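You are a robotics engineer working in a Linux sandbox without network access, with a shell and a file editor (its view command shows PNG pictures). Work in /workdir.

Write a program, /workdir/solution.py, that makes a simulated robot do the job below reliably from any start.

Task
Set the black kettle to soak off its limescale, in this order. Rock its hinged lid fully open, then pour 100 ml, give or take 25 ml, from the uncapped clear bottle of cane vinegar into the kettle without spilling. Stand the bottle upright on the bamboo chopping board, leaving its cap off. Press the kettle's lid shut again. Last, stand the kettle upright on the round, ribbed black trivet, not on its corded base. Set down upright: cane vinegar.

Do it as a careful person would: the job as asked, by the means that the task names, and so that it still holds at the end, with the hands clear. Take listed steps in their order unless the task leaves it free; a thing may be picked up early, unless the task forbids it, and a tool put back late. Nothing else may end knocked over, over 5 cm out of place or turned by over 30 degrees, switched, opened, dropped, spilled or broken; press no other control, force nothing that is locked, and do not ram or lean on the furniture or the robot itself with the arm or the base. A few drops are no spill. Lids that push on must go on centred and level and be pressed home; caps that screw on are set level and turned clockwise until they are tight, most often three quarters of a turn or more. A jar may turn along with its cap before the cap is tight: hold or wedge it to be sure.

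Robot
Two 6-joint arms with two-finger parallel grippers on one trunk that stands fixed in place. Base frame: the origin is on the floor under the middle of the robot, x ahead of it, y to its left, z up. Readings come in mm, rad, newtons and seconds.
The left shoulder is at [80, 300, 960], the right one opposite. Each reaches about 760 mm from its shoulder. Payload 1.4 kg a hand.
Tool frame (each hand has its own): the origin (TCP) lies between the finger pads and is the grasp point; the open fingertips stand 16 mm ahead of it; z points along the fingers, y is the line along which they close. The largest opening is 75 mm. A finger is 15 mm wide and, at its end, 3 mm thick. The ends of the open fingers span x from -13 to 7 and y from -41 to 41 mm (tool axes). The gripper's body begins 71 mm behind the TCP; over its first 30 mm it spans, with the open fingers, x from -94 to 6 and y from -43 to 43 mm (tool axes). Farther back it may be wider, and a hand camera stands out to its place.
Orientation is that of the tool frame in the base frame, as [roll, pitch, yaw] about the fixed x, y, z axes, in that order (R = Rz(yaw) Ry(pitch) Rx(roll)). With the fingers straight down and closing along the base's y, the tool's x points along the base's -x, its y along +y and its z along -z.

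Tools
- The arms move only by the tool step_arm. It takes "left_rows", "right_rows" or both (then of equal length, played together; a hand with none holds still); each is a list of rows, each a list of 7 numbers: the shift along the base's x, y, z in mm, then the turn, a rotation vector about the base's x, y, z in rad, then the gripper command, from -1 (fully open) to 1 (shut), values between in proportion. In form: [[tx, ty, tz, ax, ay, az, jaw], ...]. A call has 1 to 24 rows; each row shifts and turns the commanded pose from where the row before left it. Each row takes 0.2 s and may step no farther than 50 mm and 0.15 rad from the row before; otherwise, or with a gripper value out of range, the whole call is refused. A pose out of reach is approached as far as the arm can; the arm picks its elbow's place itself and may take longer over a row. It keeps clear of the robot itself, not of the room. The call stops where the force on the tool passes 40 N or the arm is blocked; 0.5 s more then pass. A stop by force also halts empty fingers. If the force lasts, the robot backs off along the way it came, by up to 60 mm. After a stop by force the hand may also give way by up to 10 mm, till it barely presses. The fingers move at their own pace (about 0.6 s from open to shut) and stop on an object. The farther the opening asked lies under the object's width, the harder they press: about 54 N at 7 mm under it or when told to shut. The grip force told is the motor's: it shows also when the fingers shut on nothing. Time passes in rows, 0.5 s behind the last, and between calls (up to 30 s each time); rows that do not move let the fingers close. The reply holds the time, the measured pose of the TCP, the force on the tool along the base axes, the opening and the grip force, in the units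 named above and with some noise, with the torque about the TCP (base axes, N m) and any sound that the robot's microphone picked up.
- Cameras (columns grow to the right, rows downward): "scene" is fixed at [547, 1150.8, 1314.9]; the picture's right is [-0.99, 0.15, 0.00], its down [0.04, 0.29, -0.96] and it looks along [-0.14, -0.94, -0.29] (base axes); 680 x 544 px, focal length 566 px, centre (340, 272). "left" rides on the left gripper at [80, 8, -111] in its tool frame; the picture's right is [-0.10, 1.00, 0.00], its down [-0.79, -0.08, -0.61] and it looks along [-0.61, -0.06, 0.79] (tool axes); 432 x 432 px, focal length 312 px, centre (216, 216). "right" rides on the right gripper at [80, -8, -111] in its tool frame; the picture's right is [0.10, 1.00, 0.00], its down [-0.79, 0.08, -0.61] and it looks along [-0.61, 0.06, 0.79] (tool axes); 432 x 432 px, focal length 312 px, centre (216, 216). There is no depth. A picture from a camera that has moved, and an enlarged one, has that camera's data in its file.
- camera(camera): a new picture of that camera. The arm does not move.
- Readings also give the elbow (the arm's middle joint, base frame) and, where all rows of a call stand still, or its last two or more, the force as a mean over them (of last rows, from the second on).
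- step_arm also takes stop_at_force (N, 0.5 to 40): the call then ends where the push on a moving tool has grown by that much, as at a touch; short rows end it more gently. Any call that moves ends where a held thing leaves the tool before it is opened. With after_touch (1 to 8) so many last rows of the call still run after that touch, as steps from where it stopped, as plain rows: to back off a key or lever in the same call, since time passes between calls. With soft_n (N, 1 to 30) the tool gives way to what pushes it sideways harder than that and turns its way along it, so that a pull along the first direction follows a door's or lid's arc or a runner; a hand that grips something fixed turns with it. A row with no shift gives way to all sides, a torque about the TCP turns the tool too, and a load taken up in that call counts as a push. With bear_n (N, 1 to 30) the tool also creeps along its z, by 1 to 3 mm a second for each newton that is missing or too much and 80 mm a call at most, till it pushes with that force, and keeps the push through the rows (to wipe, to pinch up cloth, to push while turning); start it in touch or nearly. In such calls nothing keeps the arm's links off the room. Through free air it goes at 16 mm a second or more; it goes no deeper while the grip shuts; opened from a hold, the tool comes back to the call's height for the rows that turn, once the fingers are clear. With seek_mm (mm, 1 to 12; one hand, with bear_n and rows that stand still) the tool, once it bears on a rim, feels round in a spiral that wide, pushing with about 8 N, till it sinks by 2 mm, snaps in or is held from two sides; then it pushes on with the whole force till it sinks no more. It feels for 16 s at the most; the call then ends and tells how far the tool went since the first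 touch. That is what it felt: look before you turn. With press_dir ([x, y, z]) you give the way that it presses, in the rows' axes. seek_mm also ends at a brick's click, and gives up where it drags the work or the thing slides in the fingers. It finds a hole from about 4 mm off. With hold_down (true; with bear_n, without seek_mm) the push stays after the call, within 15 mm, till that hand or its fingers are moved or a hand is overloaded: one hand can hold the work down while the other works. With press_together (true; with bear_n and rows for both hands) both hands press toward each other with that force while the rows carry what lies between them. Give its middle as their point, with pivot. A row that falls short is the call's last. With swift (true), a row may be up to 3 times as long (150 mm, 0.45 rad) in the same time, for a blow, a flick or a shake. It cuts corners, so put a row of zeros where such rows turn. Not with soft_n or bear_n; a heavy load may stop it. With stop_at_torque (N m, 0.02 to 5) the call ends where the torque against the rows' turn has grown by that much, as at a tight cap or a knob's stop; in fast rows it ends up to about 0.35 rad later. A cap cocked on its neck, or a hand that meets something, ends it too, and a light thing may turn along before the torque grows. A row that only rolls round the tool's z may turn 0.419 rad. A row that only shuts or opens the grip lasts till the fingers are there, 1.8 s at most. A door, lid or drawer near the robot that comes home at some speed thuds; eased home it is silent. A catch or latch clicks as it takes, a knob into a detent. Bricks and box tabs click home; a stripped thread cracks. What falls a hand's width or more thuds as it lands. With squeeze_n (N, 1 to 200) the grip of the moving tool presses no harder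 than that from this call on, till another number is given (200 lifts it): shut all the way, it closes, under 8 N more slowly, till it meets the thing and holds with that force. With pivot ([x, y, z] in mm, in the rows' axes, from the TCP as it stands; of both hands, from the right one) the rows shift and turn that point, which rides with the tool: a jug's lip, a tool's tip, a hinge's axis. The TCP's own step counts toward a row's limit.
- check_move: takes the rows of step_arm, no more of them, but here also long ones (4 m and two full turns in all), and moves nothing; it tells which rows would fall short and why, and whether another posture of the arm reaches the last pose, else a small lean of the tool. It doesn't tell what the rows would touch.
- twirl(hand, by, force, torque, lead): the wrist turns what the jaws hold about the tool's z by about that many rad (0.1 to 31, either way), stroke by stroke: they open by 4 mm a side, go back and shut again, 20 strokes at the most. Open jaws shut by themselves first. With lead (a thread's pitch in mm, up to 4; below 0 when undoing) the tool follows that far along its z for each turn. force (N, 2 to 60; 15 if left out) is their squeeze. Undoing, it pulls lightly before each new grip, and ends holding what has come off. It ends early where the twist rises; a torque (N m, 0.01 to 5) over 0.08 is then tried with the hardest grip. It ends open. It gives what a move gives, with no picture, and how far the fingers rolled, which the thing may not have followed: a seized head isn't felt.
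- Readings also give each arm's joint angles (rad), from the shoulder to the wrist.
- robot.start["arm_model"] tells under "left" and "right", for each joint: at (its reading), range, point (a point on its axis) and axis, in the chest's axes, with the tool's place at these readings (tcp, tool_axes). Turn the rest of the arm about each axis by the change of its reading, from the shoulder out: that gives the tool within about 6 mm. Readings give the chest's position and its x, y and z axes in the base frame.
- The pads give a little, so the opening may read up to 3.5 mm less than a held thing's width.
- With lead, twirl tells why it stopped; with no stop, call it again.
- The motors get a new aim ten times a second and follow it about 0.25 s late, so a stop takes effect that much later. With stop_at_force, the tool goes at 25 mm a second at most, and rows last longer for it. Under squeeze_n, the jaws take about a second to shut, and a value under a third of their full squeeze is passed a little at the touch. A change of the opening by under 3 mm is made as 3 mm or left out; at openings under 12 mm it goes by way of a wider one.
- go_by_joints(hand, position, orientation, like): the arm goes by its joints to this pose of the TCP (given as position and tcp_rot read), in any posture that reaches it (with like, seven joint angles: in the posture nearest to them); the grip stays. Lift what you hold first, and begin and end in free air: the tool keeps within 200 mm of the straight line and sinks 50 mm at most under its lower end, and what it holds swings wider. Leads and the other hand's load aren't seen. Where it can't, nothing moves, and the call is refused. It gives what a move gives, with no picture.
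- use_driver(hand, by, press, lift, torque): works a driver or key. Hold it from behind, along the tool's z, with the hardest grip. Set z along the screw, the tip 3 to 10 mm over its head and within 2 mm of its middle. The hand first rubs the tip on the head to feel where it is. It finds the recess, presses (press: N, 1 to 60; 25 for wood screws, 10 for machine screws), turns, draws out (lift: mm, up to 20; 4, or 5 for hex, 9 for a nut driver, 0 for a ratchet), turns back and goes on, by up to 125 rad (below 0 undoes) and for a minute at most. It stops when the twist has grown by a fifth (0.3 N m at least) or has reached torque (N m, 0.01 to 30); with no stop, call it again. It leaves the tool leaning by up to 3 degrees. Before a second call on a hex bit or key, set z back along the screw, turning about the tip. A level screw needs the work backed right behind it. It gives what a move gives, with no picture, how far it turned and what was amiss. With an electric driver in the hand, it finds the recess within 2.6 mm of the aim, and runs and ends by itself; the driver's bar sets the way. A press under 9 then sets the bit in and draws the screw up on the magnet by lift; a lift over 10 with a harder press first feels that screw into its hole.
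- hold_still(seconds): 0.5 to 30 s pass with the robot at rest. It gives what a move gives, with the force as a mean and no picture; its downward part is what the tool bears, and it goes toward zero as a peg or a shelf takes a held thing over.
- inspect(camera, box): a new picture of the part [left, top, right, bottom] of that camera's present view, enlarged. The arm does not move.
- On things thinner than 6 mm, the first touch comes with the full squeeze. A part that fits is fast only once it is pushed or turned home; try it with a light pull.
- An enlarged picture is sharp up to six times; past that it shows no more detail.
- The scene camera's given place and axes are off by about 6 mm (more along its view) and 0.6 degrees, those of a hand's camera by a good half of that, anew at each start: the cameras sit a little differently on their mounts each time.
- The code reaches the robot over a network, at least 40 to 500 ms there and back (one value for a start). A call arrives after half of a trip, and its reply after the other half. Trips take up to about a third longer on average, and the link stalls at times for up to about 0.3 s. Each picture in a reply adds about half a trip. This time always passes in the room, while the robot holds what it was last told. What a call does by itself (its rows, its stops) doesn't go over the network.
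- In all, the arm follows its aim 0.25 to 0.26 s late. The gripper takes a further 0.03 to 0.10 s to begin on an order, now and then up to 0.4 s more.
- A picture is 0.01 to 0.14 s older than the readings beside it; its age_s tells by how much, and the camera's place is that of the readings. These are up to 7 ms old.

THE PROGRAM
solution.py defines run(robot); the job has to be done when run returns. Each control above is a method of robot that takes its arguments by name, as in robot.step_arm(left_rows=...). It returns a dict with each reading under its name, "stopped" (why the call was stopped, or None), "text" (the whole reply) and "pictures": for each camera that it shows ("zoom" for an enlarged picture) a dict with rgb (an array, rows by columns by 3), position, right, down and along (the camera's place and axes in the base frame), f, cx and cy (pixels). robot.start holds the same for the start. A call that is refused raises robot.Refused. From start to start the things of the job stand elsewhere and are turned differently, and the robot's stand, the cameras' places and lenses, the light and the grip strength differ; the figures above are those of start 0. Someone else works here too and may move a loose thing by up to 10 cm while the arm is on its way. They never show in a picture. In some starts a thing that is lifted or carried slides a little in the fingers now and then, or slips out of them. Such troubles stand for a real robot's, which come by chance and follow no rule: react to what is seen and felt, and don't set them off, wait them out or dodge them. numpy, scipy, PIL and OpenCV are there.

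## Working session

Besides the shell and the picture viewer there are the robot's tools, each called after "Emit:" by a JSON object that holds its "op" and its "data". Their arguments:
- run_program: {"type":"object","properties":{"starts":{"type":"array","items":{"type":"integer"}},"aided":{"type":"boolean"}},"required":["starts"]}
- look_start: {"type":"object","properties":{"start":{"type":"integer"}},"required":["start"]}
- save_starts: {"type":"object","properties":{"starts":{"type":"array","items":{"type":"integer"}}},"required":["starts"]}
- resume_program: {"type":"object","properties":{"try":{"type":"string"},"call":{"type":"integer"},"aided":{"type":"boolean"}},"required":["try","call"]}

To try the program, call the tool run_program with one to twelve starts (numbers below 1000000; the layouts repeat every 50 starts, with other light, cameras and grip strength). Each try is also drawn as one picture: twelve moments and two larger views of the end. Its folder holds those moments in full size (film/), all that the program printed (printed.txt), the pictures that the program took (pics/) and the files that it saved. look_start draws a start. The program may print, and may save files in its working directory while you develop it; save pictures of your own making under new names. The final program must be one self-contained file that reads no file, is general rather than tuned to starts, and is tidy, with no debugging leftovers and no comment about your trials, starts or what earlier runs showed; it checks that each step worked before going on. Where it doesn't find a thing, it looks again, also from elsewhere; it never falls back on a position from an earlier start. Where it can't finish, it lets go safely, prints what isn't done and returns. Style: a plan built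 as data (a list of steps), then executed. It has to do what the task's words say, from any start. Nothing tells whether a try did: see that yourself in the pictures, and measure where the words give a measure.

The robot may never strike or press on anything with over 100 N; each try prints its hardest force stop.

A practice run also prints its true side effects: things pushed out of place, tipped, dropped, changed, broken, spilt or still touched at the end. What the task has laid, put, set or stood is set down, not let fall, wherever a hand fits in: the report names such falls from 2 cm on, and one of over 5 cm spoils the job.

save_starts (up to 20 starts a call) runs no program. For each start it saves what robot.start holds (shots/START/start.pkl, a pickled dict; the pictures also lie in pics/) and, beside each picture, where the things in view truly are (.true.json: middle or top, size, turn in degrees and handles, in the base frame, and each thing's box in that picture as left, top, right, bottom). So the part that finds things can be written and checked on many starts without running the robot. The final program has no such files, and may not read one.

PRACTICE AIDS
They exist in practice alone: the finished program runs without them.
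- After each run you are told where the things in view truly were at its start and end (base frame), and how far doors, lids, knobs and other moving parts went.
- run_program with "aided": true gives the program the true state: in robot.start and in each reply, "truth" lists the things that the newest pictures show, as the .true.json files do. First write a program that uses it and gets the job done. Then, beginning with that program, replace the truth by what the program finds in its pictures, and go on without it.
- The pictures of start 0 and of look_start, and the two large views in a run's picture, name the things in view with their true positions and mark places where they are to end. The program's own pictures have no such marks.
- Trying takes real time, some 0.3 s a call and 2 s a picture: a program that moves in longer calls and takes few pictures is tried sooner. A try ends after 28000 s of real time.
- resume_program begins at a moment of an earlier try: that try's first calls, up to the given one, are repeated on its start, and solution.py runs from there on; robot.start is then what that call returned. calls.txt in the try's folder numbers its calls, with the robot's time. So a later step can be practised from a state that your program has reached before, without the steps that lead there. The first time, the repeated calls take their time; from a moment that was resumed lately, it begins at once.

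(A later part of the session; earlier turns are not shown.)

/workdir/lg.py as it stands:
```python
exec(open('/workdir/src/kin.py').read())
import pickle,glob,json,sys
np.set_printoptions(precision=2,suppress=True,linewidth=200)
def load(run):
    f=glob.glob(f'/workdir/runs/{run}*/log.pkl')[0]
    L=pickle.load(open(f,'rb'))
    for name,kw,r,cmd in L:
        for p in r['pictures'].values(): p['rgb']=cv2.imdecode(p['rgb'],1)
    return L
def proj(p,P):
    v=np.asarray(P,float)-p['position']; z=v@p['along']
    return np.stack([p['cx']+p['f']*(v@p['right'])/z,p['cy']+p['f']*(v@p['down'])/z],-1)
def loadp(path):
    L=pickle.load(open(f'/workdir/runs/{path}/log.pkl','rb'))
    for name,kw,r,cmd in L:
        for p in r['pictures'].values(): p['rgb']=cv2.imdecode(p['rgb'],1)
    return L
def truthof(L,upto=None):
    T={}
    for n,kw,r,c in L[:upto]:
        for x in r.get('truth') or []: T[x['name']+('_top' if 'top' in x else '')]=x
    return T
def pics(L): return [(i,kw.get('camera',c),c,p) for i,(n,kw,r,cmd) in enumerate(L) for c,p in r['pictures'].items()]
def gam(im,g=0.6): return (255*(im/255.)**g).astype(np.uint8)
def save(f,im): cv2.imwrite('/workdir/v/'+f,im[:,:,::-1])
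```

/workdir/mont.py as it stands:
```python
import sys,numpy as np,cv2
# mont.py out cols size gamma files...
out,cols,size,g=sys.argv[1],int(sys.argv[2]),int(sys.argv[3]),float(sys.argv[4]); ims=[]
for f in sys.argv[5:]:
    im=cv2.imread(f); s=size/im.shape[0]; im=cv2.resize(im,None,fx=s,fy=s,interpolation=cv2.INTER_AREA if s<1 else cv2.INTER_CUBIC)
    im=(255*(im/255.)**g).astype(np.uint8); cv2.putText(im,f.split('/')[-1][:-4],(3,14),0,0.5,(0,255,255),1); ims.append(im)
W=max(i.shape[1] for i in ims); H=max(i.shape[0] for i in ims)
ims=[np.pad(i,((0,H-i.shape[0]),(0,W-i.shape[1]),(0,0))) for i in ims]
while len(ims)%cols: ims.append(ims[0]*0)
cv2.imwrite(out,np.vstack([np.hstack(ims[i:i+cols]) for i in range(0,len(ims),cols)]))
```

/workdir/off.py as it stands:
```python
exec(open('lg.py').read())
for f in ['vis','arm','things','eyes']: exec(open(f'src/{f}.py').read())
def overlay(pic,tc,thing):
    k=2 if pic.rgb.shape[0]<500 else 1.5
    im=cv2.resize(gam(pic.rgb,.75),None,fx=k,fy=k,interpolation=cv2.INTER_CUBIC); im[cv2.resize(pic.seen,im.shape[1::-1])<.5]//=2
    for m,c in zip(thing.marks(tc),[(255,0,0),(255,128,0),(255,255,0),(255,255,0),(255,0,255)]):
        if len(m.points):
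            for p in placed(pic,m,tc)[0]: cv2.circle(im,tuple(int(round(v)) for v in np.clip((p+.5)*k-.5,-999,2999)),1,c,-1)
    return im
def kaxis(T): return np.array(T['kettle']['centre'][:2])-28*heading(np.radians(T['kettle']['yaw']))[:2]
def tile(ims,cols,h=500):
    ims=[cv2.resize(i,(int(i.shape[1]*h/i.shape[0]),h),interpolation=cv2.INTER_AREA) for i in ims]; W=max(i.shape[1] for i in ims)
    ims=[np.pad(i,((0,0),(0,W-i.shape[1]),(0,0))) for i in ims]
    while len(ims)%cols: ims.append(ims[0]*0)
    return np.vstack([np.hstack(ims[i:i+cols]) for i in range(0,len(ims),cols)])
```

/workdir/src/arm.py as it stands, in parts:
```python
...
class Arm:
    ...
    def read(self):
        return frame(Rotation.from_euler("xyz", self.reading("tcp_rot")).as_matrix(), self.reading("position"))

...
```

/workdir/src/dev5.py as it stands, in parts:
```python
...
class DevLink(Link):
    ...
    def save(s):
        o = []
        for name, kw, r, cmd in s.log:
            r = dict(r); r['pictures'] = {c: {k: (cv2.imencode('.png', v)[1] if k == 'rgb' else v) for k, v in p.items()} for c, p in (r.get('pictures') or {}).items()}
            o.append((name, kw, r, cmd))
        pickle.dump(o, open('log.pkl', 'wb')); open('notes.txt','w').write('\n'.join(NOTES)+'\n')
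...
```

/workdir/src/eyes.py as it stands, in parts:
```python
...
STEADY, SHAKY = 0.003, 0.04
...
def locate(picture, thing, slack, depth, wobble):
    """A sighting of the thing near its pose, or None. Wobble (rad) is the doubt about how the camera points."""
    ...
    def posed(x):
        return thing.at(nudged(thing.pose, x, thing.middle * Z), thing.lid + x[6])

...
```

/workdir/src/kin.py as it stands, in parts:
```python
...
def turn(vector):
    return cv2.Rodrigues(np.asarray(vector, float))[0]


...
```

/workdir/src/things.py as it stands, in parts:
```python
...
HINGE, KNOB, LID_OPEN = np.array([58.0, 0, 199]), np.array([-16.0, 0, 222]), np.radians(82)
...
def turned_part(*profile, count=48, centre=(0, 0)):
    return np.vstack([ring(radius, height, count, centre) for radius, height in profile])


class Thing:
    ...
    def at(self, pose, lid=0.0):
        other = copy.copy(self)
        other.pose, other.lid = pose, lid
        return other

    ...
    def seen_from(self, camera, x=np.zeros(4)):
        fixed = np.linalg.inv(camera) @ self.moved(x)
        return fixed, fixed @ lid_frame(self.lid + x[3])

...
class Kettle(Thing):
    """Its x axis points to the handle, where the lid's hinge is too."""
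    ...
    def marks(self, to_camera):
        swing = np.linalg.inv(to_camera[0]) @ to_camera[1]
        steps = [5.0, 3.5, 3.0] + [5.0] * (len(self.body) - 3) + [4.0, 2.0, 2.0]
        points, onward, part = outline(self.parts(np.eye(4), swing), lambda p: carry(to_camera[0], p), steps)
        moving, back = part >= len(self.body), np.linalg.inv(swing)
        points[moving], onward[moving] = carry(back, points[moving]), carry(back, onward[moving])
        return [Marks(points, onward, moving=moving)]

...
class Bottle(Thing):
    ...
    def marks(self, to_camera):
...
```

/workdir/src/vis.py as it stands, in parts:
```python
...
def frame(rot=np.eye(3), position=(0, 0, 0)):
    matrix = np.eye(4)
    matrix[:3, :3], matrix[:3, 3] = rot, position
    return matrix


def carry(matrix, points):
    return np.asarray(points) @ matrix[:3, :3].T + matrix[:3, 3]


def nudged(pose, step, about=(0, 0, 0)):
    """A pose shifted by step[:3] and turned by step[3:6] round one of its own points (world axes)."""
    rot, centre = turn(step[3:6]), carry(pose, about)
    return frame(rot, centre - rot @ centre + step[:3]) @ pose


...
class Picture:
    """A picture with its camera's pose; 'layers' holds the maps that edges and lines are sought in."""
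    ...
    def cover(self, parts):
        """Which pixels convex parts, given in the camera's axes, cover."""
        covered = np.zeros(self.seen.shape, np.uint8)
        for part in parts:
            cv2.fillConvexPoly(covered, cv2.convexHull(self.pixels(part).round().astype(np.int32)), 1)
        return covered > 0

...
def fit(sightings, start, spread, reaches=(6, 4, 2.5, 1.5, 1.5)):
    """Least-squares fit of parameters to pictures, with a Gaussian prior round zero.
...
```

View /workdir/v/a.png

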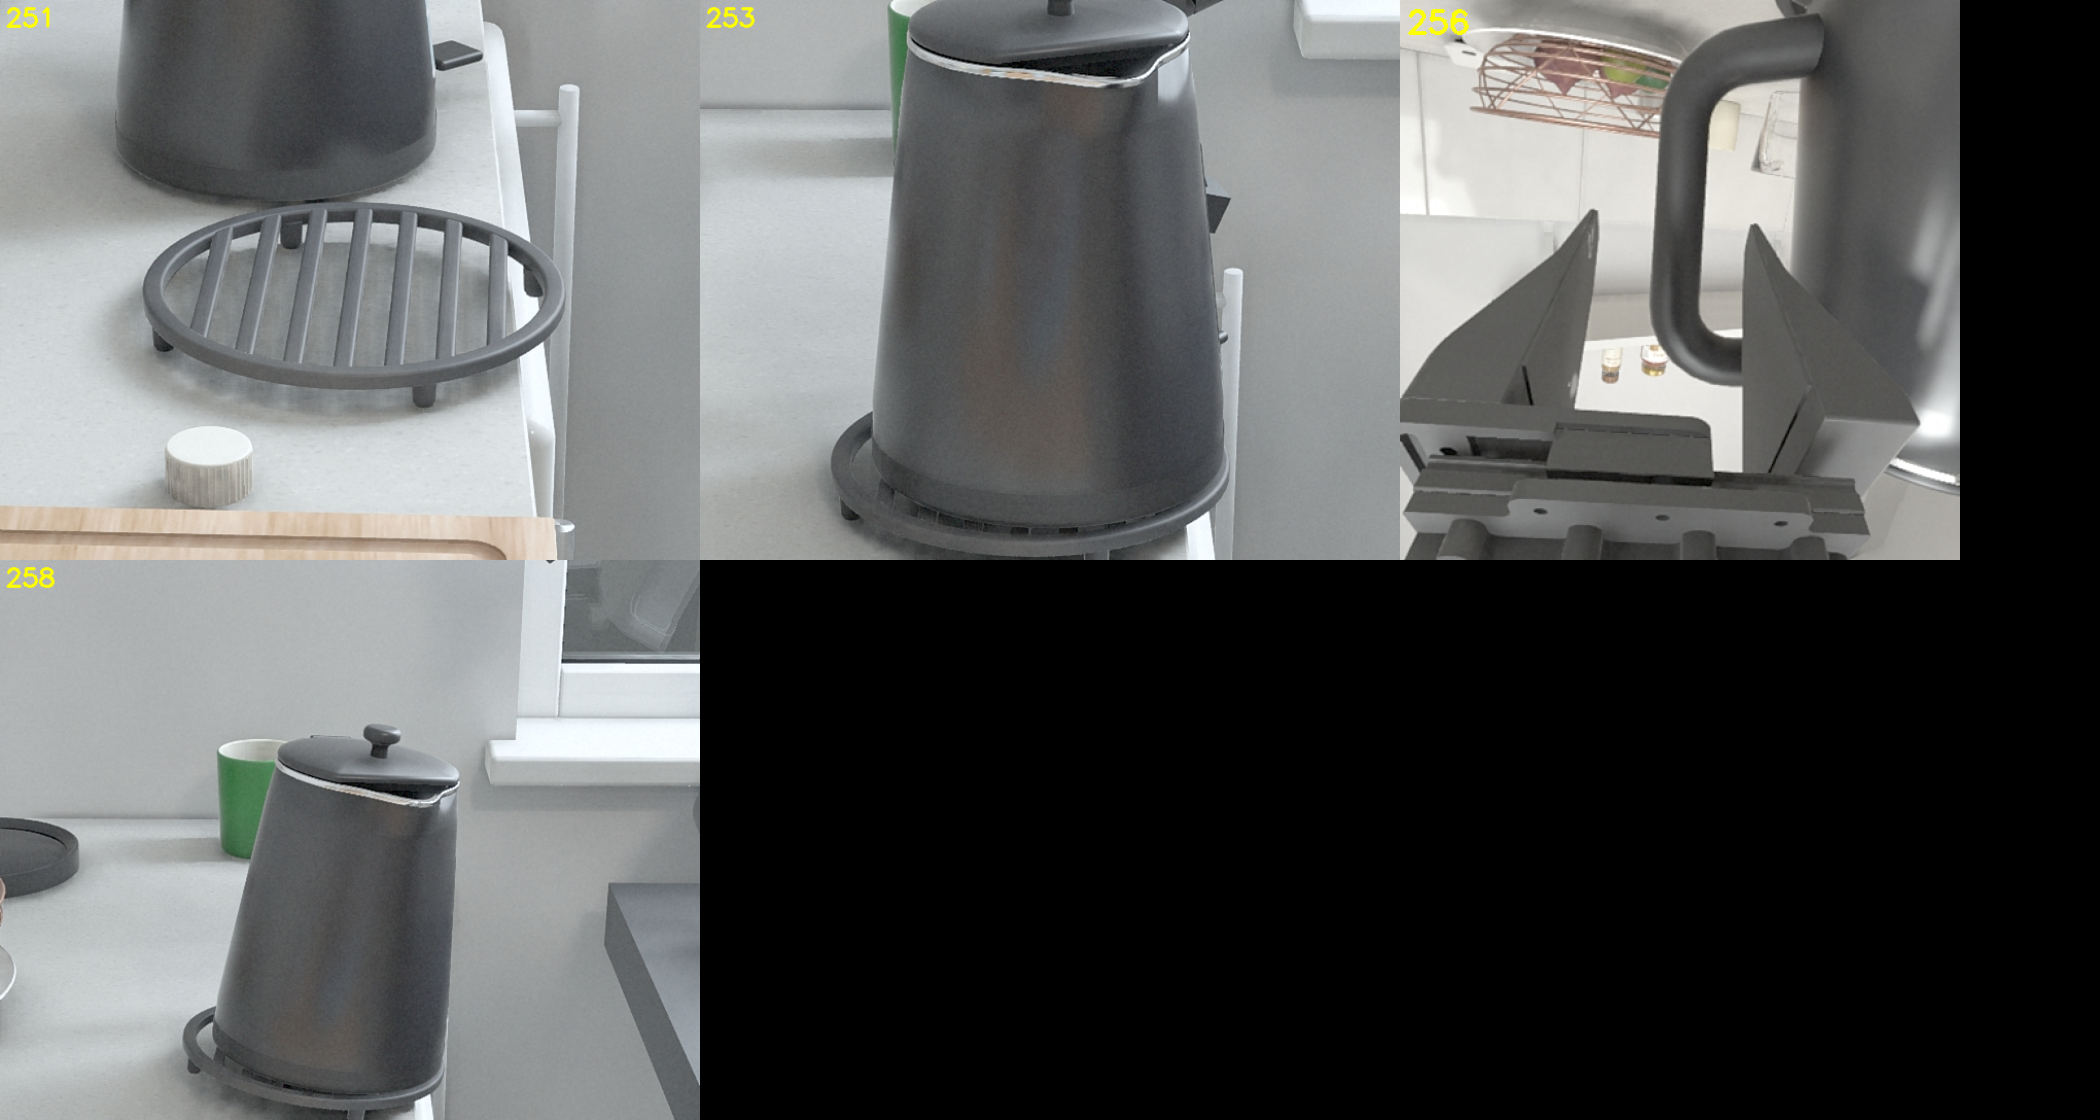

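```bash
cd /workdir && python3 mont.py v/a.png 4 480 1 runs/030_start18/o136_bottle.jpg runs/030_start18/o179_bottle.jpg runs/030_start18/o220_bottle.jpg runs/030_start18/o243_bottle.jpg; python3 - <<'E'
exec(open('/workdir/off.py').read())
L=loadp('030_start18')
for i in list(range(215,223))+[242,243,244,245]:
    r=L[i][2]; b=[x for x in r.get('truth') or [] if x['name']=='cane vinegar bottle']
    print(i,L[i][0],r.get('t'),r.get('right_position'),r.get('right_finger_gap'),b and (b[0]['centre'],b[0]['tilt']))
print([ (i,r.get('right_position'),r.get('right_force'),[ (x['centre'],x['tilt']) for x in r.get('truth') or [] if x['name']=='kettle']) for i,(n,kw,r,c) in enumerate(L) if 400<=i<=410])
L=loadp('030_start51'); print(L[75][2]['text'][:600]); print(np.array(L[75][1]['right_rows']))
E
```

```text
215 step_arm 333.7 [486.3, 57.4, 1018.3] 74.5 ([483.0, 53.0, 1019.0], 0)
216 step_arm 335.5 [486.5, 58.2, 1019.4] 55.7 ([484.0, 52.0, 1020.0], 0)
217 step_arm 336.9 [487.3, 57.9, 1020.3] 55.7 ([484.0, 52.0, 1020.0], 0)
218 step_arm 338.9 [489.2, 60.0, 1063.9] 55.4 ([493.0, 60.0, 1020.0], 1)
219 step_arm 340.2 [487.9, 58.6, 1069.9] 55.1 ([492.0, 59.0, 1026.0], 1)
220 camera None None None ([492.0, 59.0, 1026.0], 1)
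221 step_arm 341.2 [482.5, 53.9, 1069.9] 55.1 ([486.0, 54.0, 1026.0], 1)
222 go_by_joints 341.9 [482.8, 53.6, 1069.7] 55.1 ([486.0, 54.0, 1026.0], 1)
242 step_arm 380.5 [480.0, 52.5, 1078.1] 52.8 ([484.0, 52.0, 1032.0], 4)
243 camera None None None ([484.0, 52.0, 1032.0], 4)
244 camera None None None ([484.0, 52.0, 1032.0], 4)
245 step_arm 382.0 [481.3, 51.1, 1066.1] 52.8 ([485.0, 53.0, 1021.0], 4)
[(400, [541.7, -277.2, 1004.4], [-6.2, -0.7, -0.6], [([527.0, -186.0, 998.0], 0)]), (401, [542.9, -278.8, 1006.1], [-4.5, -0.4, 1.0], [([527.0, -188.0, 999.0], 1)]), (402, None, None, [([527.0, -188.0, 999.0], 1)]), (403, [529.7, -68.2, 1041.9], [-4.6, -2.5, 0.7], [([489.0, 14.0, 1020.0], 5)]), (404, None, None, [([489.0, 14.0, 1020.0], 5)]), (405, None, None, [([489.0, 14.0, 1020.0], 5)]), (406, [546.1, -274.1, 1020.8], [-5.9, -0.3, 0.3], [([524.0, -183.0, 1002.0], 4)]), (407, None, None, [([524.0, -183.0, 1002.0], 4)]), (408, [548.1, -274.8, 1021.2], [-7.7, -1.0, -1.0], [([526.0, -183.0, 1001.0], 4)]), (409, None, None, [([526.0, -183.0, 1001.0], 4)]), (410, [548.4, -275.7, 1018.8], [-3.9, 0.5, 0.6], [([525.0, -181.0, 998.0], 0)])]
t: 130.1
left_position: [124.0, 476.9, 1200.8]
left_tcp_rot: [3.138, 0.766, -1.913]
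left_force: [0.6, 0.1, 0.2]
left_torque: [-0.01, 0.04, 0.06]
left_finger_gap: 74.9
left_grip_force: 0.0
left_joint angles: [-1.216, -0.442, 0.0, 1.299, 1.518, 1.581, 0.009]
left_elbow: [28.2, 213.0, 1199.0]
right_position: [207.2, -281.5, 1263.1]
right_tcp_rot: [3.059, 1.245, -3.124]
right_force: [1.0, 0.6, -1.1]
right_torque: [0.05, -0.02, 0.01]
right_finger_gap: 74.9
right_grip_force: 0.0
right_joint angles: [0.456, -0.764, 0.0, 1.403, 1.276, 1.902, 0.143]
right_elbow: [-86.0, -372.2, 1151.2]
right hand out o
[[ -0.25 -21.48  21.98  -0.     0.    -0.03  -1.  ]
 [ -2.58 -22.    21.25  -0.     0.    -0.03  -1.  ]
 [ -4.92 -22.32  20.39  -0.     0.    -0.03  -1.  ]
 [ -7.27 -22.45  19.41  -0.     0.    -0.03  -1.  ]
 [ -9.59 -22.37  18.32  -0.     0.    -0.03  -1.  ]
 [-11.87 -22.09  17.11  -0.     0.    -0.03  -1.  ]
 [-14.08 -21.62  15.79  -0.     0.    -0.03  -1.  ]
 [-16.21 -20.95  14.37  -0.     0.    -0.03  -1.  ]
 [-18.23 -20.1   12.85  -0.     0.    -0.03  -1.  ]
 [-20.12 -19.07  11.23  -0.     0.    -0.03  -1.  ]
 [-21.87 -17.88   9.54  -0.     0.    -0.03  -1.  ]
 [-23.45 -16.54   7.77  -0.     0.    -0.03  -1.  ]
 [-24.85 -15.06   5.94  -0.     0.    -0.03  -1.  ]
 [-26.06 -13.47   4.04  -0.     0.    -0.03  -1.  ]
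 [-27.06 -11.78   2.1   -0.     0.    -0.03  -1.  ]
 [-27.84 -10.01   0.12  -0.     0.    -0.03  -1.  ]
 [-28.4   -8.18  -1.89  -0.     0.    -0.03  -1.  ]
 [-28.72  -6.32  -3.92  -0.     0.    -0.03  -1.  ]
 [-28.81  -4.44  -5.95  -0.     0.    -0.03  -1.  ]
 [-28.66  -2.57  -7.99   0.     0.    -0.03  -1.  ]
 [ 21.73  -0.44  -4.48   0.     0.07   0.    -1.  ]
 [ 21.33  -0.43  -6.09   0.     0.07  -0.    -1.  ]
 [ 20.81  -0.42  -7.68   0.     0.07  -0.    -1.  ]
 [ 20.18  -0.41  -9.21   0.     0.07  -0.    -1.  ]]
```

View /workdir/v/a.png

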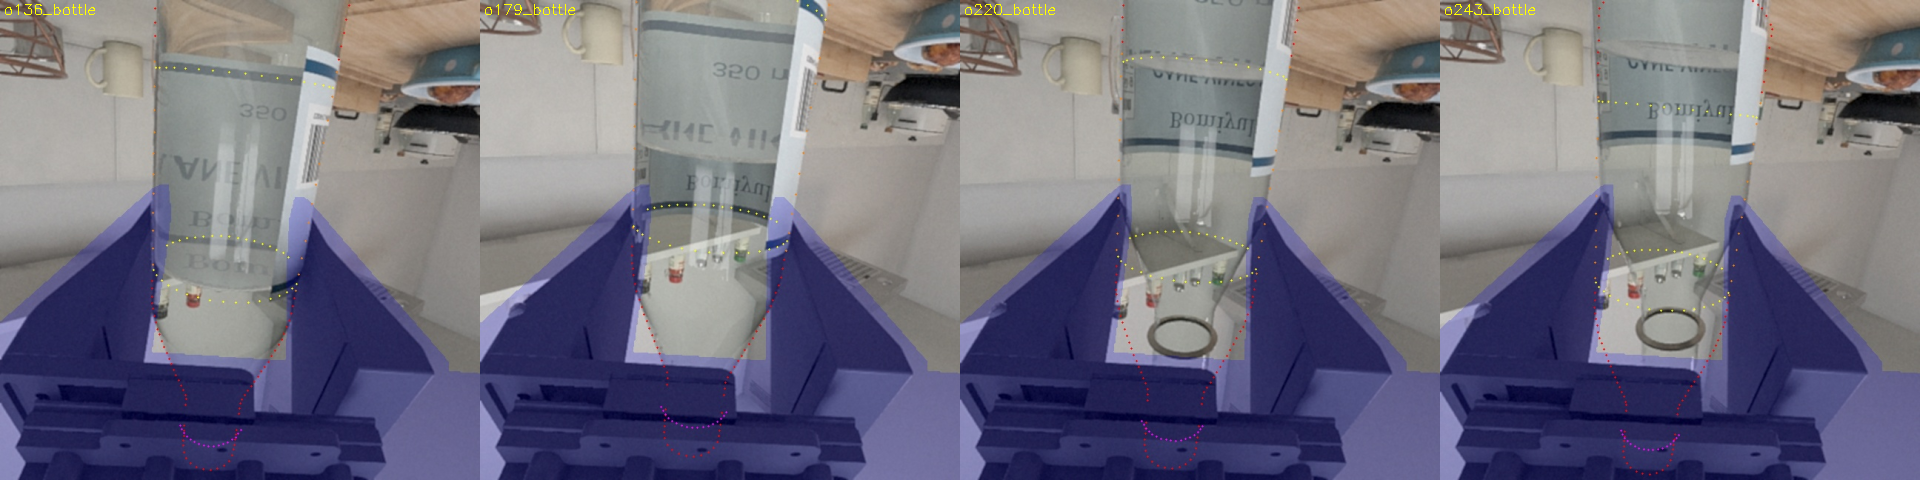

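```bash
cd /workdir && python3 - <<'E'
exec(open('/workdir/off.py').read())
L=loadp('030_start51'); print(L[75][2]['text'][590:]); print([(i,L[i][0],L[i][2].get('right_position')) for i in range(73,82)])
E
grep -A14 TROUBLE runs/030_start51/notes.txt | cut -c1-170; python3 mont.py v/a.png 2 700 0.8 runs/030_start51/o080_kettle.jpg runs/030_start51/o013_kettle.jpg; grep -h "survey.*kettle" runs/030*/notes.txt runs/029*/notes.txt | awk '{print $4,$(NF-2),$NF}' | tr '\n' ';'
```

```text
hand out of reach, approached as far as the arm can: row 18 (row 18: joint 4 at its end (1 is at the shoulder); short by 18.0 mm and 0.017 rad)
right joints allow a turn about the tool's z of: [0.0, 0.0]
chest position: [-0.2, -0.0, 960.1]
chest axes: [[1.0, 0.0, 0.0], [0.0, 1.0, 0.0], [0.0, 0.0, 1.0]]
[(73, 'step_arm', [500.6, 25.5, 1052.9]), (74, 'step_arm', [501.5, 27.2, 1080.9]), (75, 'step_arm', [207.2, -281.5, 1263.1]), (76, 'camera', None), (77, 'step_arm', [251.1, -299.0, 1203.4]), (78, 'inspect', None), (79, 'inspect', None), (80, 'inspect', None), (81, 'step_arm', [350.5, -88.4, 1016.3])]
TROUBLE 75 ['bottle_to_trivet', 'carry_bottle', 'rest', 'travel', 'send'] the right arm stopped: out of reach
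   survey 80 kettle 0.76 [ 506. -200.  900.] err [ -8. -11.] tilt 0 yaw 1 lid -1/82.0
   survey 80 bottle 0.74 [663. 120. 900.] err [ -3. -17.] tilt 0
   survey 80 trivet 0.91 [497.   9. 900.] err [ -6. -14.] tilt 0
   look 82 trivet share 0.95 x [-0.3  0.1  0.8  0.2 -0.3  0.3  0.1  1.6  0.   0. ] err [-5.  6.] tilt 0
   look 85 bottle share 0.79 x [-0.3 -1.9  0.3 -0.8 -0.5  0.5  0.3  1.4  0.   0. ] err [1. 0.] tilt 0
   look 87 bottle share 0.78 x [-0.1 -0.2 -0.3 -0.3 -0.3 -0.7 -0.1  0.4  0.   0. ] err [-0.  3.] tilt 0
   look 90 bottle share 0.80 x [-0.1  0.2  0.4  0.5 -0.   0.1  0.6 -0.1  0.   0. ] err [2. 3.] tilt 0
   pinch 94 t 157.5 p [ 669.  140. 1078.] off [0.8 0.2 0.4] [ 0.1  0.  -0.1] lag 5 gap 27.0 ofs [-0.3 -3.7  4.8 -5.  -0.2  0.6]
   seat 99 share 0.81 [-2.4  0.   1.3] [-0.  1. -0.]
   unmoved 101 trivet ('0.88', array([ 0., -0., -0.]))
   sink 103 6:3.2(10) 2:4.7(6) -2:1.4(4) -6:3.0(1) -10:3.5(-2) -14:1.6(-4) -18:0.0(-4)
   down 109 t 175.9 p [ 501.   27. 1090.] off [ 1.1 -1.  14.2] [-0.8 -1.2 -0.3] lag 17 gap 27.0 ofs [-0.3 -3.7  4.8 -5.  -0.2  0.6]
      err [2. 8.] tilt 1 foot 914
   look 113 bottle share 0.71 x [ 0.  -0.9 -1.4 -1.3  0.   0.1 -0.2  0.1  0.   0. ] err [-1. 10.] tilt 0
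0.76 -0 0/-0.0;0.65 -0 -1/-0.0;0.84 -0 -0/-0.0;0.68 1 2/-0.0;0.75 -0 0/-0.0;0.59 26 -2/-0.0;0.86 3 -1/-0.0;0.61 -0 82/81.8;0.65 -1 84/81.8;0.88 -0 -0/-0.0;0.76 -1 1/-0.0;0.73 -0 1/-0.0;0.65 2 82/82.0;0.64 1 82/82.0;0.66 1 82/82.0;0.59 0 -2/-0.0;0.86 -0 -1/-0.0;0.76 1 -1/82.0;0.66 3 1/-0.0;0.79 3 -1/-0.0;0.76 18 0/-0.0;0.69 4 1/-0.0;0.65 4 -1/-0.0;0.65 2 81/81.8;0.62 -0 -1/-0.0;0.76 -0 0/-0.0;0.65 3 2/-0.0;0.85 1 0/-0.0;0.63 -1 -2/-0.0;0.66 1 0/-0.0;0.55 2 83/81.8;0.56 3 82/81.8;0.66 -0 -2/-0.0;0.79 1 -0/-0.0;0.62 2 82/82.0;0.74 -2 1/-0.0;0.74 -0 -1/-0.0;0.58 -1 -2/-0.0;0.81 2 -0/-0.0;0.54 -2 83/81.8;0.51 28 1/-0.0;0.77 -1 1/-0.0;0.45 -11 -0/-0.0;
```

View /workdir/v/a.png

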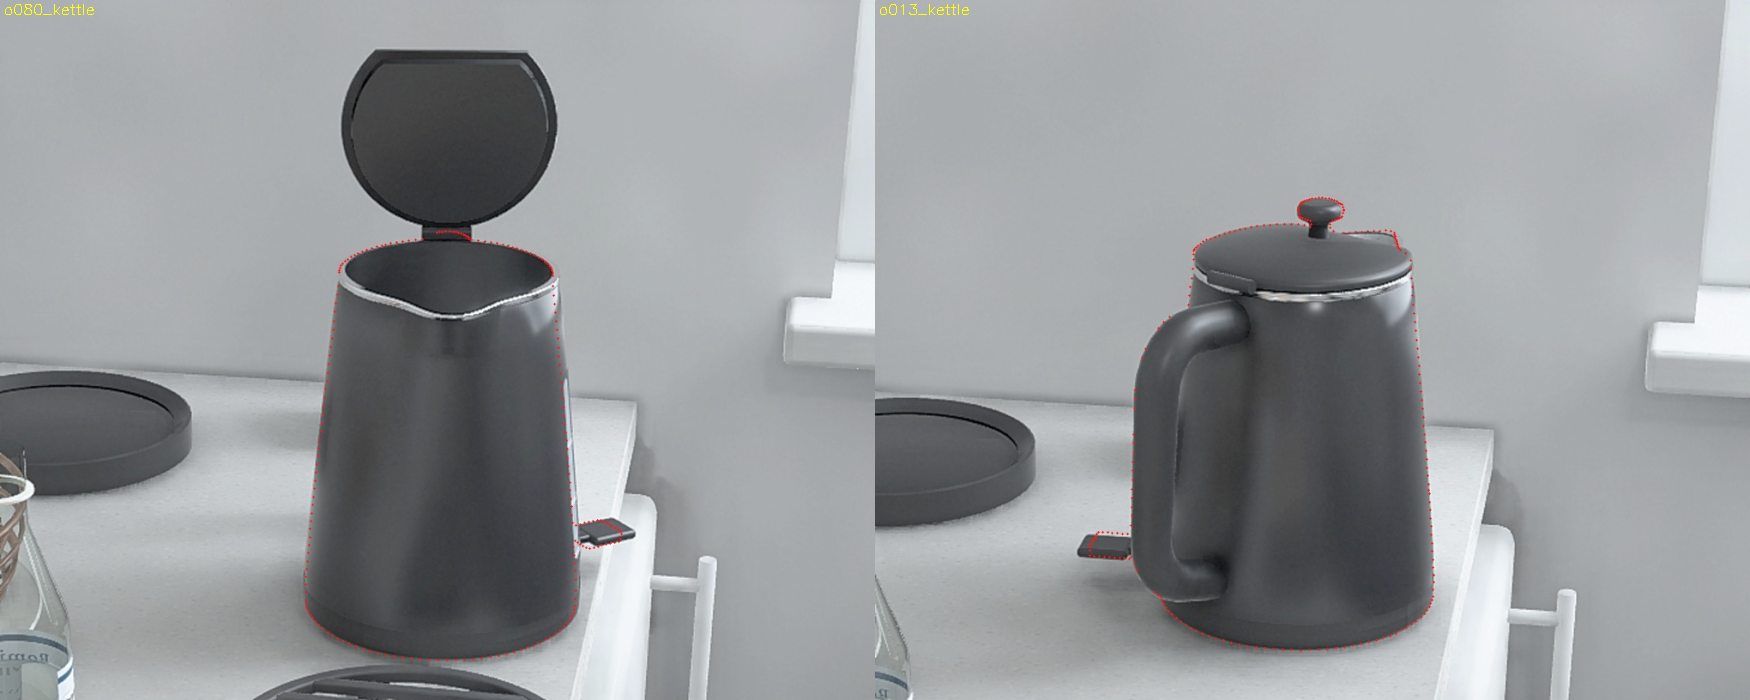

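```bash
cd /workdir && cat > c11.py <<'E'
exec(open('off.py').read())
ims=[]
for run,i in [('030_start51',78),('030_start18',190),('029_start2',185)]:
    L=loadp(run); T=truthof(L,i+1); p=L[i][2]['pictures']['zoom']; pic=Picture(p)
    k=Kettle(); k.pose=frame(turn(Z*np.radians(T['kettle']['yaw'])),(*kaxis(T),900)); k.lid=LID_OPEN
    f=locate(pic,k,30,60,STEADY); print(run,f and (f.share,np.degrees(f.lid),len(f.marks(f.seen_from(pic.pose))[0].points)))
    if f: ims.append(overlay(pic,f.seen_from(pic.pose),f)[:,230:-230])
save('a.png',tile(ims,3,900))
E
grep -E "TROUBLE|survey.*kettle" runs/030_start18/notes.txt runs/029_start2/notes.txt | cut -c1-100; python3 c11.py
```

```text
runs/030_start18/notes.txt:   survey 13 kettle 0.86 [ 515. -249.  900.] err [-26. -16.] tilt 0 yaw 3
runs/030_start18/notes.txt:TROUBLE 179 ['pour', 'pour_down_to', 'tip', 'choose'] the right arm has n
runs/030_start18/notes.txt:   survey 197 kettle 0.61 [ 498. -166.  900.] err [-24.  -6.] tilt 0 yaw 
runs/030_start18/notes.txt:TROUBLE 243 ['pour', 'check_seat', 'look_at_load'] the bottle does not si
runs/030_start18/notes.txt:   survey 265 kettle 0.65 [ 498. -166.  900.] err [-23.  -6.] tilt 0 yaw 
runs/030_start18/notes.txt:TROUBLE 404 ['kettle_to_trivet', 'haul'] the kettle has not come down whe
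runs/030_start18/notes.txt:   survey 415 kettle 0.88 [ 494. -162.  900.] err [-23.  -7.] tilt 0 yaw 
runs/030_start18/notes.txt:   survey 440 kettle 0.76 [457.  46. 918.] err [-21.   0.] tilt 0 yaw -1 
runs/029_start2/notes.txt:   survey 13 kettle 0.66 [ 479. -150.  900.] err [-7. -2.] tilt 0 yaw 1 li
runs/029_start2/notes.txt:TROUBLE 180 ['bottle_to_board', 'carry_bottle', 'view', 'look'] the bottle
runs/029_start2/notes.txt:   survey 187 kettle 0.55 [ 481. -128.  900.] err [-7. 14.] tilt 0 yaw 2 l
runs/029_start2/notes.txt:TROUBLE 189 ['bottle_to_board', 'carry_bottle', 'view', 'look'] the bottle
runs/029_start2/notes.txt:   survey 196 kettle 0.56 [ 480. -129.  900.] err [-7. 12.] tilt 0 yaw 3 l
runs/029_start2/notes.txt:   survey 266 kettle 0.66 [451.  86. 918.] err [-9.  0.] tilt 0 yaw -0 lid
030_start51 (np.float64(0.6532846715328468), np.float64(82.59115782313383), 274)Traceback (most recent call last):
  File "/workdir/c11.py", line 4, in <module>
    L=loadp(run); T=truthof(L,i+1); p=L[i][2]['pictures']['zoom']; pic=Picture(p)
                                      ~~~~~~~~~~~~~~~~~~~^^^^^^^^
KeyError: 'zoom'
```

View /workdir/v/a.png

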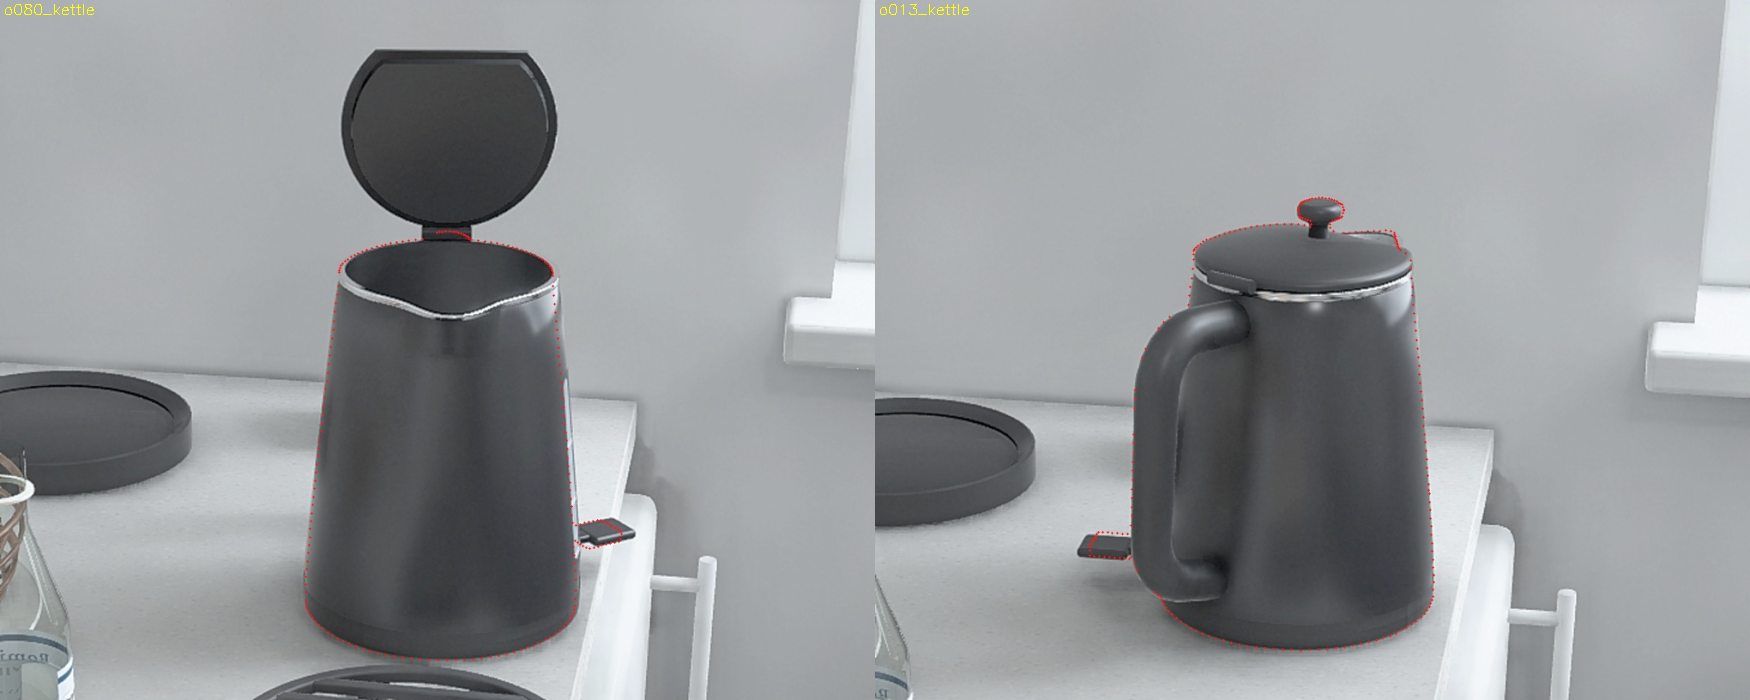

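```bash
cd /workdir && sed -i "s/('030_start18',190),('029_start2',185)/('030_start18',195),('029_start2',185)/" c11.py && python3 c11.py
```

```text
030_start51 (np.float64(0.6532846715328468), np.float64(82.59115782313383), 274)
030_start18 (np.float64(0.6176470588235294), np.float64(82.22130274023966), 272)
029_start2 (np.float64(0.5387755102040817), np.float64(82.09895832676472), 245)
```

View /workdir/v/a.png

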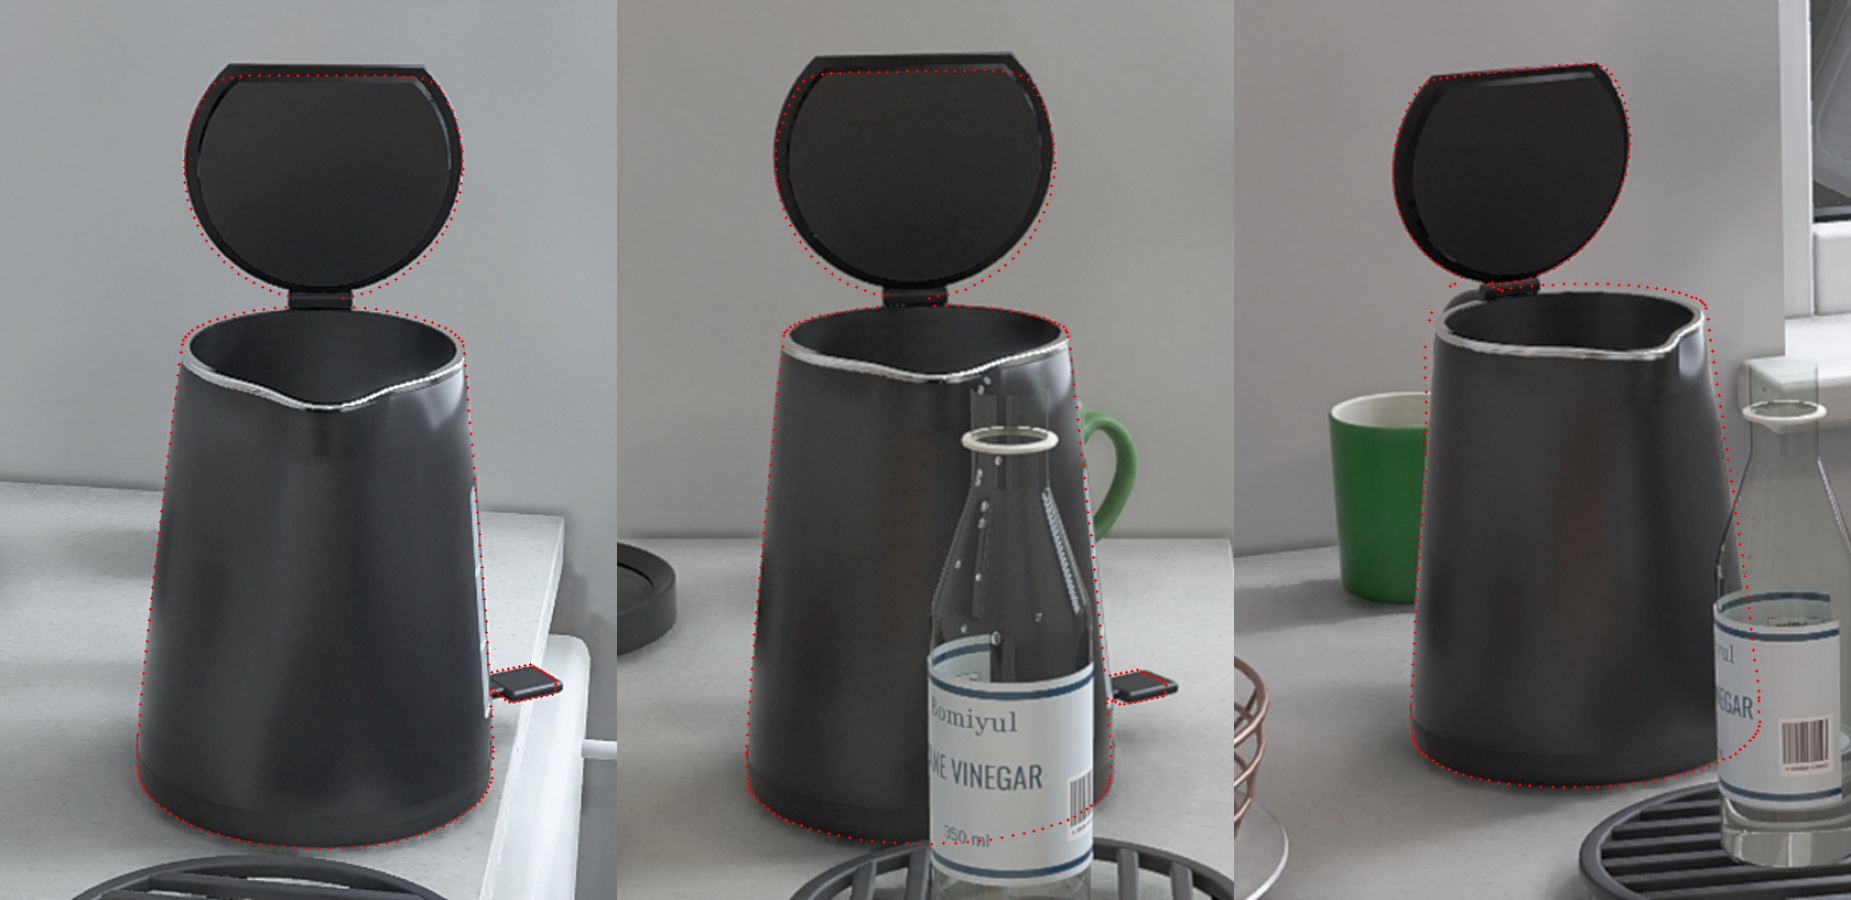

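```bash
cd /workdir && cat > c12.py <<'E'
exec(open('off.py').read())
import os
rows=[];P=[]
for run in ['030_start51','030_start55','030_start15','030_start16','030_start17','029_start6','029_start9']:
    L=loadp(run)
    for i,(n,kw,r,c) in enumerate(L):
        T={x['name']:x for x in r.get('truth') or []}
        if 'kettle' in T and 'kettle lid' in T and T['kettle']['tilt']==0:
            k,l=T['kettle'],T['kettle lid']; d=np.array(l['centre'])-(*kaxis(T),k['centre'][2]-98); rows.append((l['now'],*(turn(-Z*np.radians(k['yaw']))@d)))
print(l)
rows=np.array(rows)
for lo,hi in ((-1,1),(20,70),(81,83)):
    m=(rows[:,0]>lo)&(rows[:,0]<hi); print(m.sum(),rows[m].mean(0),rows[m].std(0))
E
python3 c12.py
```

```text
{'name': 'kettle lid', 'centre': [507.0, -6.0, 1117.0], 'handles': [[502.0, 9.0, 1140.0]], 'moves': 'turns', 'axis': [0.94, 0.33, 0.0], 'pivot': [526.0, -61.0, 1117.0], 'now': -0.0, 'shut_open': [0.0, 82.0]}
519 [  0.01  -0.05   0.57 199.  ] [0.08 0.28 0.44 0.06]
0 [nan nan nan nan] [nan nan nan nan]
1308 [ 81.89  49.71   0.44 256.  ] [0.1  0.47 0.36 0.  ]/workdir/c12.py:13: RuntimeWarning: Mean of empty slice.
  m=(rows[:,0]>lo)&(rows[:,0]<hi); print(m.sum(),rows[m].mean(0),rows[m].std(0))
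numpy/_core/_methods.py:136: RuntimeWarning: invalid value encountered in divide
  ret = um.true_divide(
numpy/_core/_methods.py:222: RuntimeWarning: Degrees of freedom <= 0 for slice
  ret = _var(a, axis=axis, dtype=dtype, out=out, ddof=ddof,
numpy/_core/_methods.py:180: RuntimeWarning: invalid value encountered in divide
  arrmean = um.true_divide(arrmean, div, out=arrmean,
numpy/_core/_methods.py:211: RuntimeWarning: invalid value encountered in divide
  ret = um.true_divide(
```

```bash
cd /workdir && cat > c13.py <<'E'
exec(open('off.py').read())
import multiprocessing as mp
S=[]
for run in ['030_start51','030_start55','030_start15','030_start16','030_start17','029_start6','029_start9','030_start18']:
    L=loadp(run); got=set()
    for i,(n,kw,r,c) in enumerate(L):
        T=truthof(L,i+1)
        if 'fit' in c and c['fit'][0]=='kettle':
            tc=c['fit'][1]; d=np.linalg.norm(carry(tc[0],135*Z)); op=T['kettle lid']['now']>40
            key=(op,d>290,d>220)
            if key in got or d<=220: continue
            got.add(key); pic=Picture(list(r['pictures'].values())[0]); pic.seen=np.unpackbits(c['fit'][2])[:432*432].reshape(432,432).astype(np.float32)
            S.append((pic,pic.pose@tc[0],np.radians(T['kettle lid']['now']),'hand'))
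for run,i in [('030_start51',78),('030_start18',195),('029_start2',185),('030_start18',263),('029_start3',134),('029_start10',158),('029_start8',171)]:
    L=loadp(run); T=truthof(L,i+1)
    if 'zoom' not in L[i][2]['pictures']: print('no',run,i); continue
    pic=Picture(L[i][2]['pictures']['zoom'])
    k=Kettle(); k.pose=frame(turn(Z*np.radians(T['kettle']['yaw'])),(*kaxis(T),900)); k.lid=LID_OPEN
    f=locate(pic,k,30,60,STEADY)
    if f: S.append((pic,f.pose,LID_OPEN,'scene'))
print(len(S))
names='top rtop lr lx flat lz'.split(); P0=np.array([195,58.6,58.6,0,-38,197.5])
def model(p):
    k=Kettle(); top,rt,lr,lx,flat,lz=p
    k.body[0]=turned_part((76, 0), (78.4, 2.5), (78.6, 14), (73.9, 65), (69.4, 105), (rt, top), count=64)
    k.body[1][:4,2]=top
    d=turned_part((lr, lz), (lr, 200.8), (50, 204.4), (23, 208.4), (8, 210.3),centre=(lx,0)); d[:,0]=np.maximum(d[:,0],flat); k.cover[0]=d
    return k
def score(p):
    cv2.setNumThreads(1); o=[]
    for pic,pose,lid,kind in S:
        t=model(p).at(pose,lid); posed=lambda x:t.at(nudged(pose,x,135*Z),lid)
        x,(sh,)=fit([(pic,t.marks,lambda x:posed(x).seen_from(pic.pose))],np.zeros(6),[10,10,10,.02,.02,.05],(5,3,2,1.5)); o.append(sh)
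    o=np.array(o); g=np.array([2 if s[3]=='scene' else int(s[2]>1) for s in S]); return np.array([o[g==k].mean() for k in range(3)])
if __name__=='__main__':
    with mp.Pool(2) as pool:
        p=P0.copy(); b=score(p); print(b)
        for st in (2,1.5,1):
            for k in range(6):
                c=[p+np.eye(6)[k]*st*s for s in (1,-1)]; r=pool.map(score,c); j=np.argmax([v.sum() for v in r])
                if r[j].sum()>b.sum()+.003: p,b=c[j],r[j]
            print(dict(zip(names,p)),b.round(3),flush=True)
E
export OMP_NUM_THREADS=1 OPENBLAS_NUM_THREADS=1; time python3 c13.py
```

```text
38
Still running in the background as job /tmp/bash_jobs.1000/e796f1d987d1 (pid 6354).
```

```bash
kill -- -$(cat /tmp/bash_jobs.1000/e796f1d987d1/pid); cd /workdir && sed -i 's/with mp.Pool(2) as pool:/if 1:/; s/pool.map(score,c)/list(map(score,c))/' c13.py && export OMP_NUM_THREADS=1 OPENBLAS_NUM_THREADS=1; time timeout 400 python3 c13.py
```

```text
38
[0.82 0.73 0.62]
{'top': np.float64(195.0), 'rtop': np.float64(58.6), 'lr': np.float64(58.6), 'lx': np.float64(-2.0), 'flat': np.float64(-36.0), 'lz': np.float64(199.5)} [0.82 0.7  0.75]
{'top': np.float64(195.0), 'rtop': np.float64(58.6), 'lr': np.float64(58.6), 'lx': np.float64(-2.0), 'flat': np.float64(-36.0), 'lz': np.float64(199.5)} [0.82 0.7  0.75]
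{'top': np.float64(195.0), 'rtop': np.float64(58.6), 'lr': np.float64(58.6), 'lx': np.float64(-2.0), 'flat': np.float64(-36.0), 'lz': np.float64(198.5)} [0.82 0.72 0.73]
real	1m4.755s
user	1m2.915s
sys	0m0.434s
```

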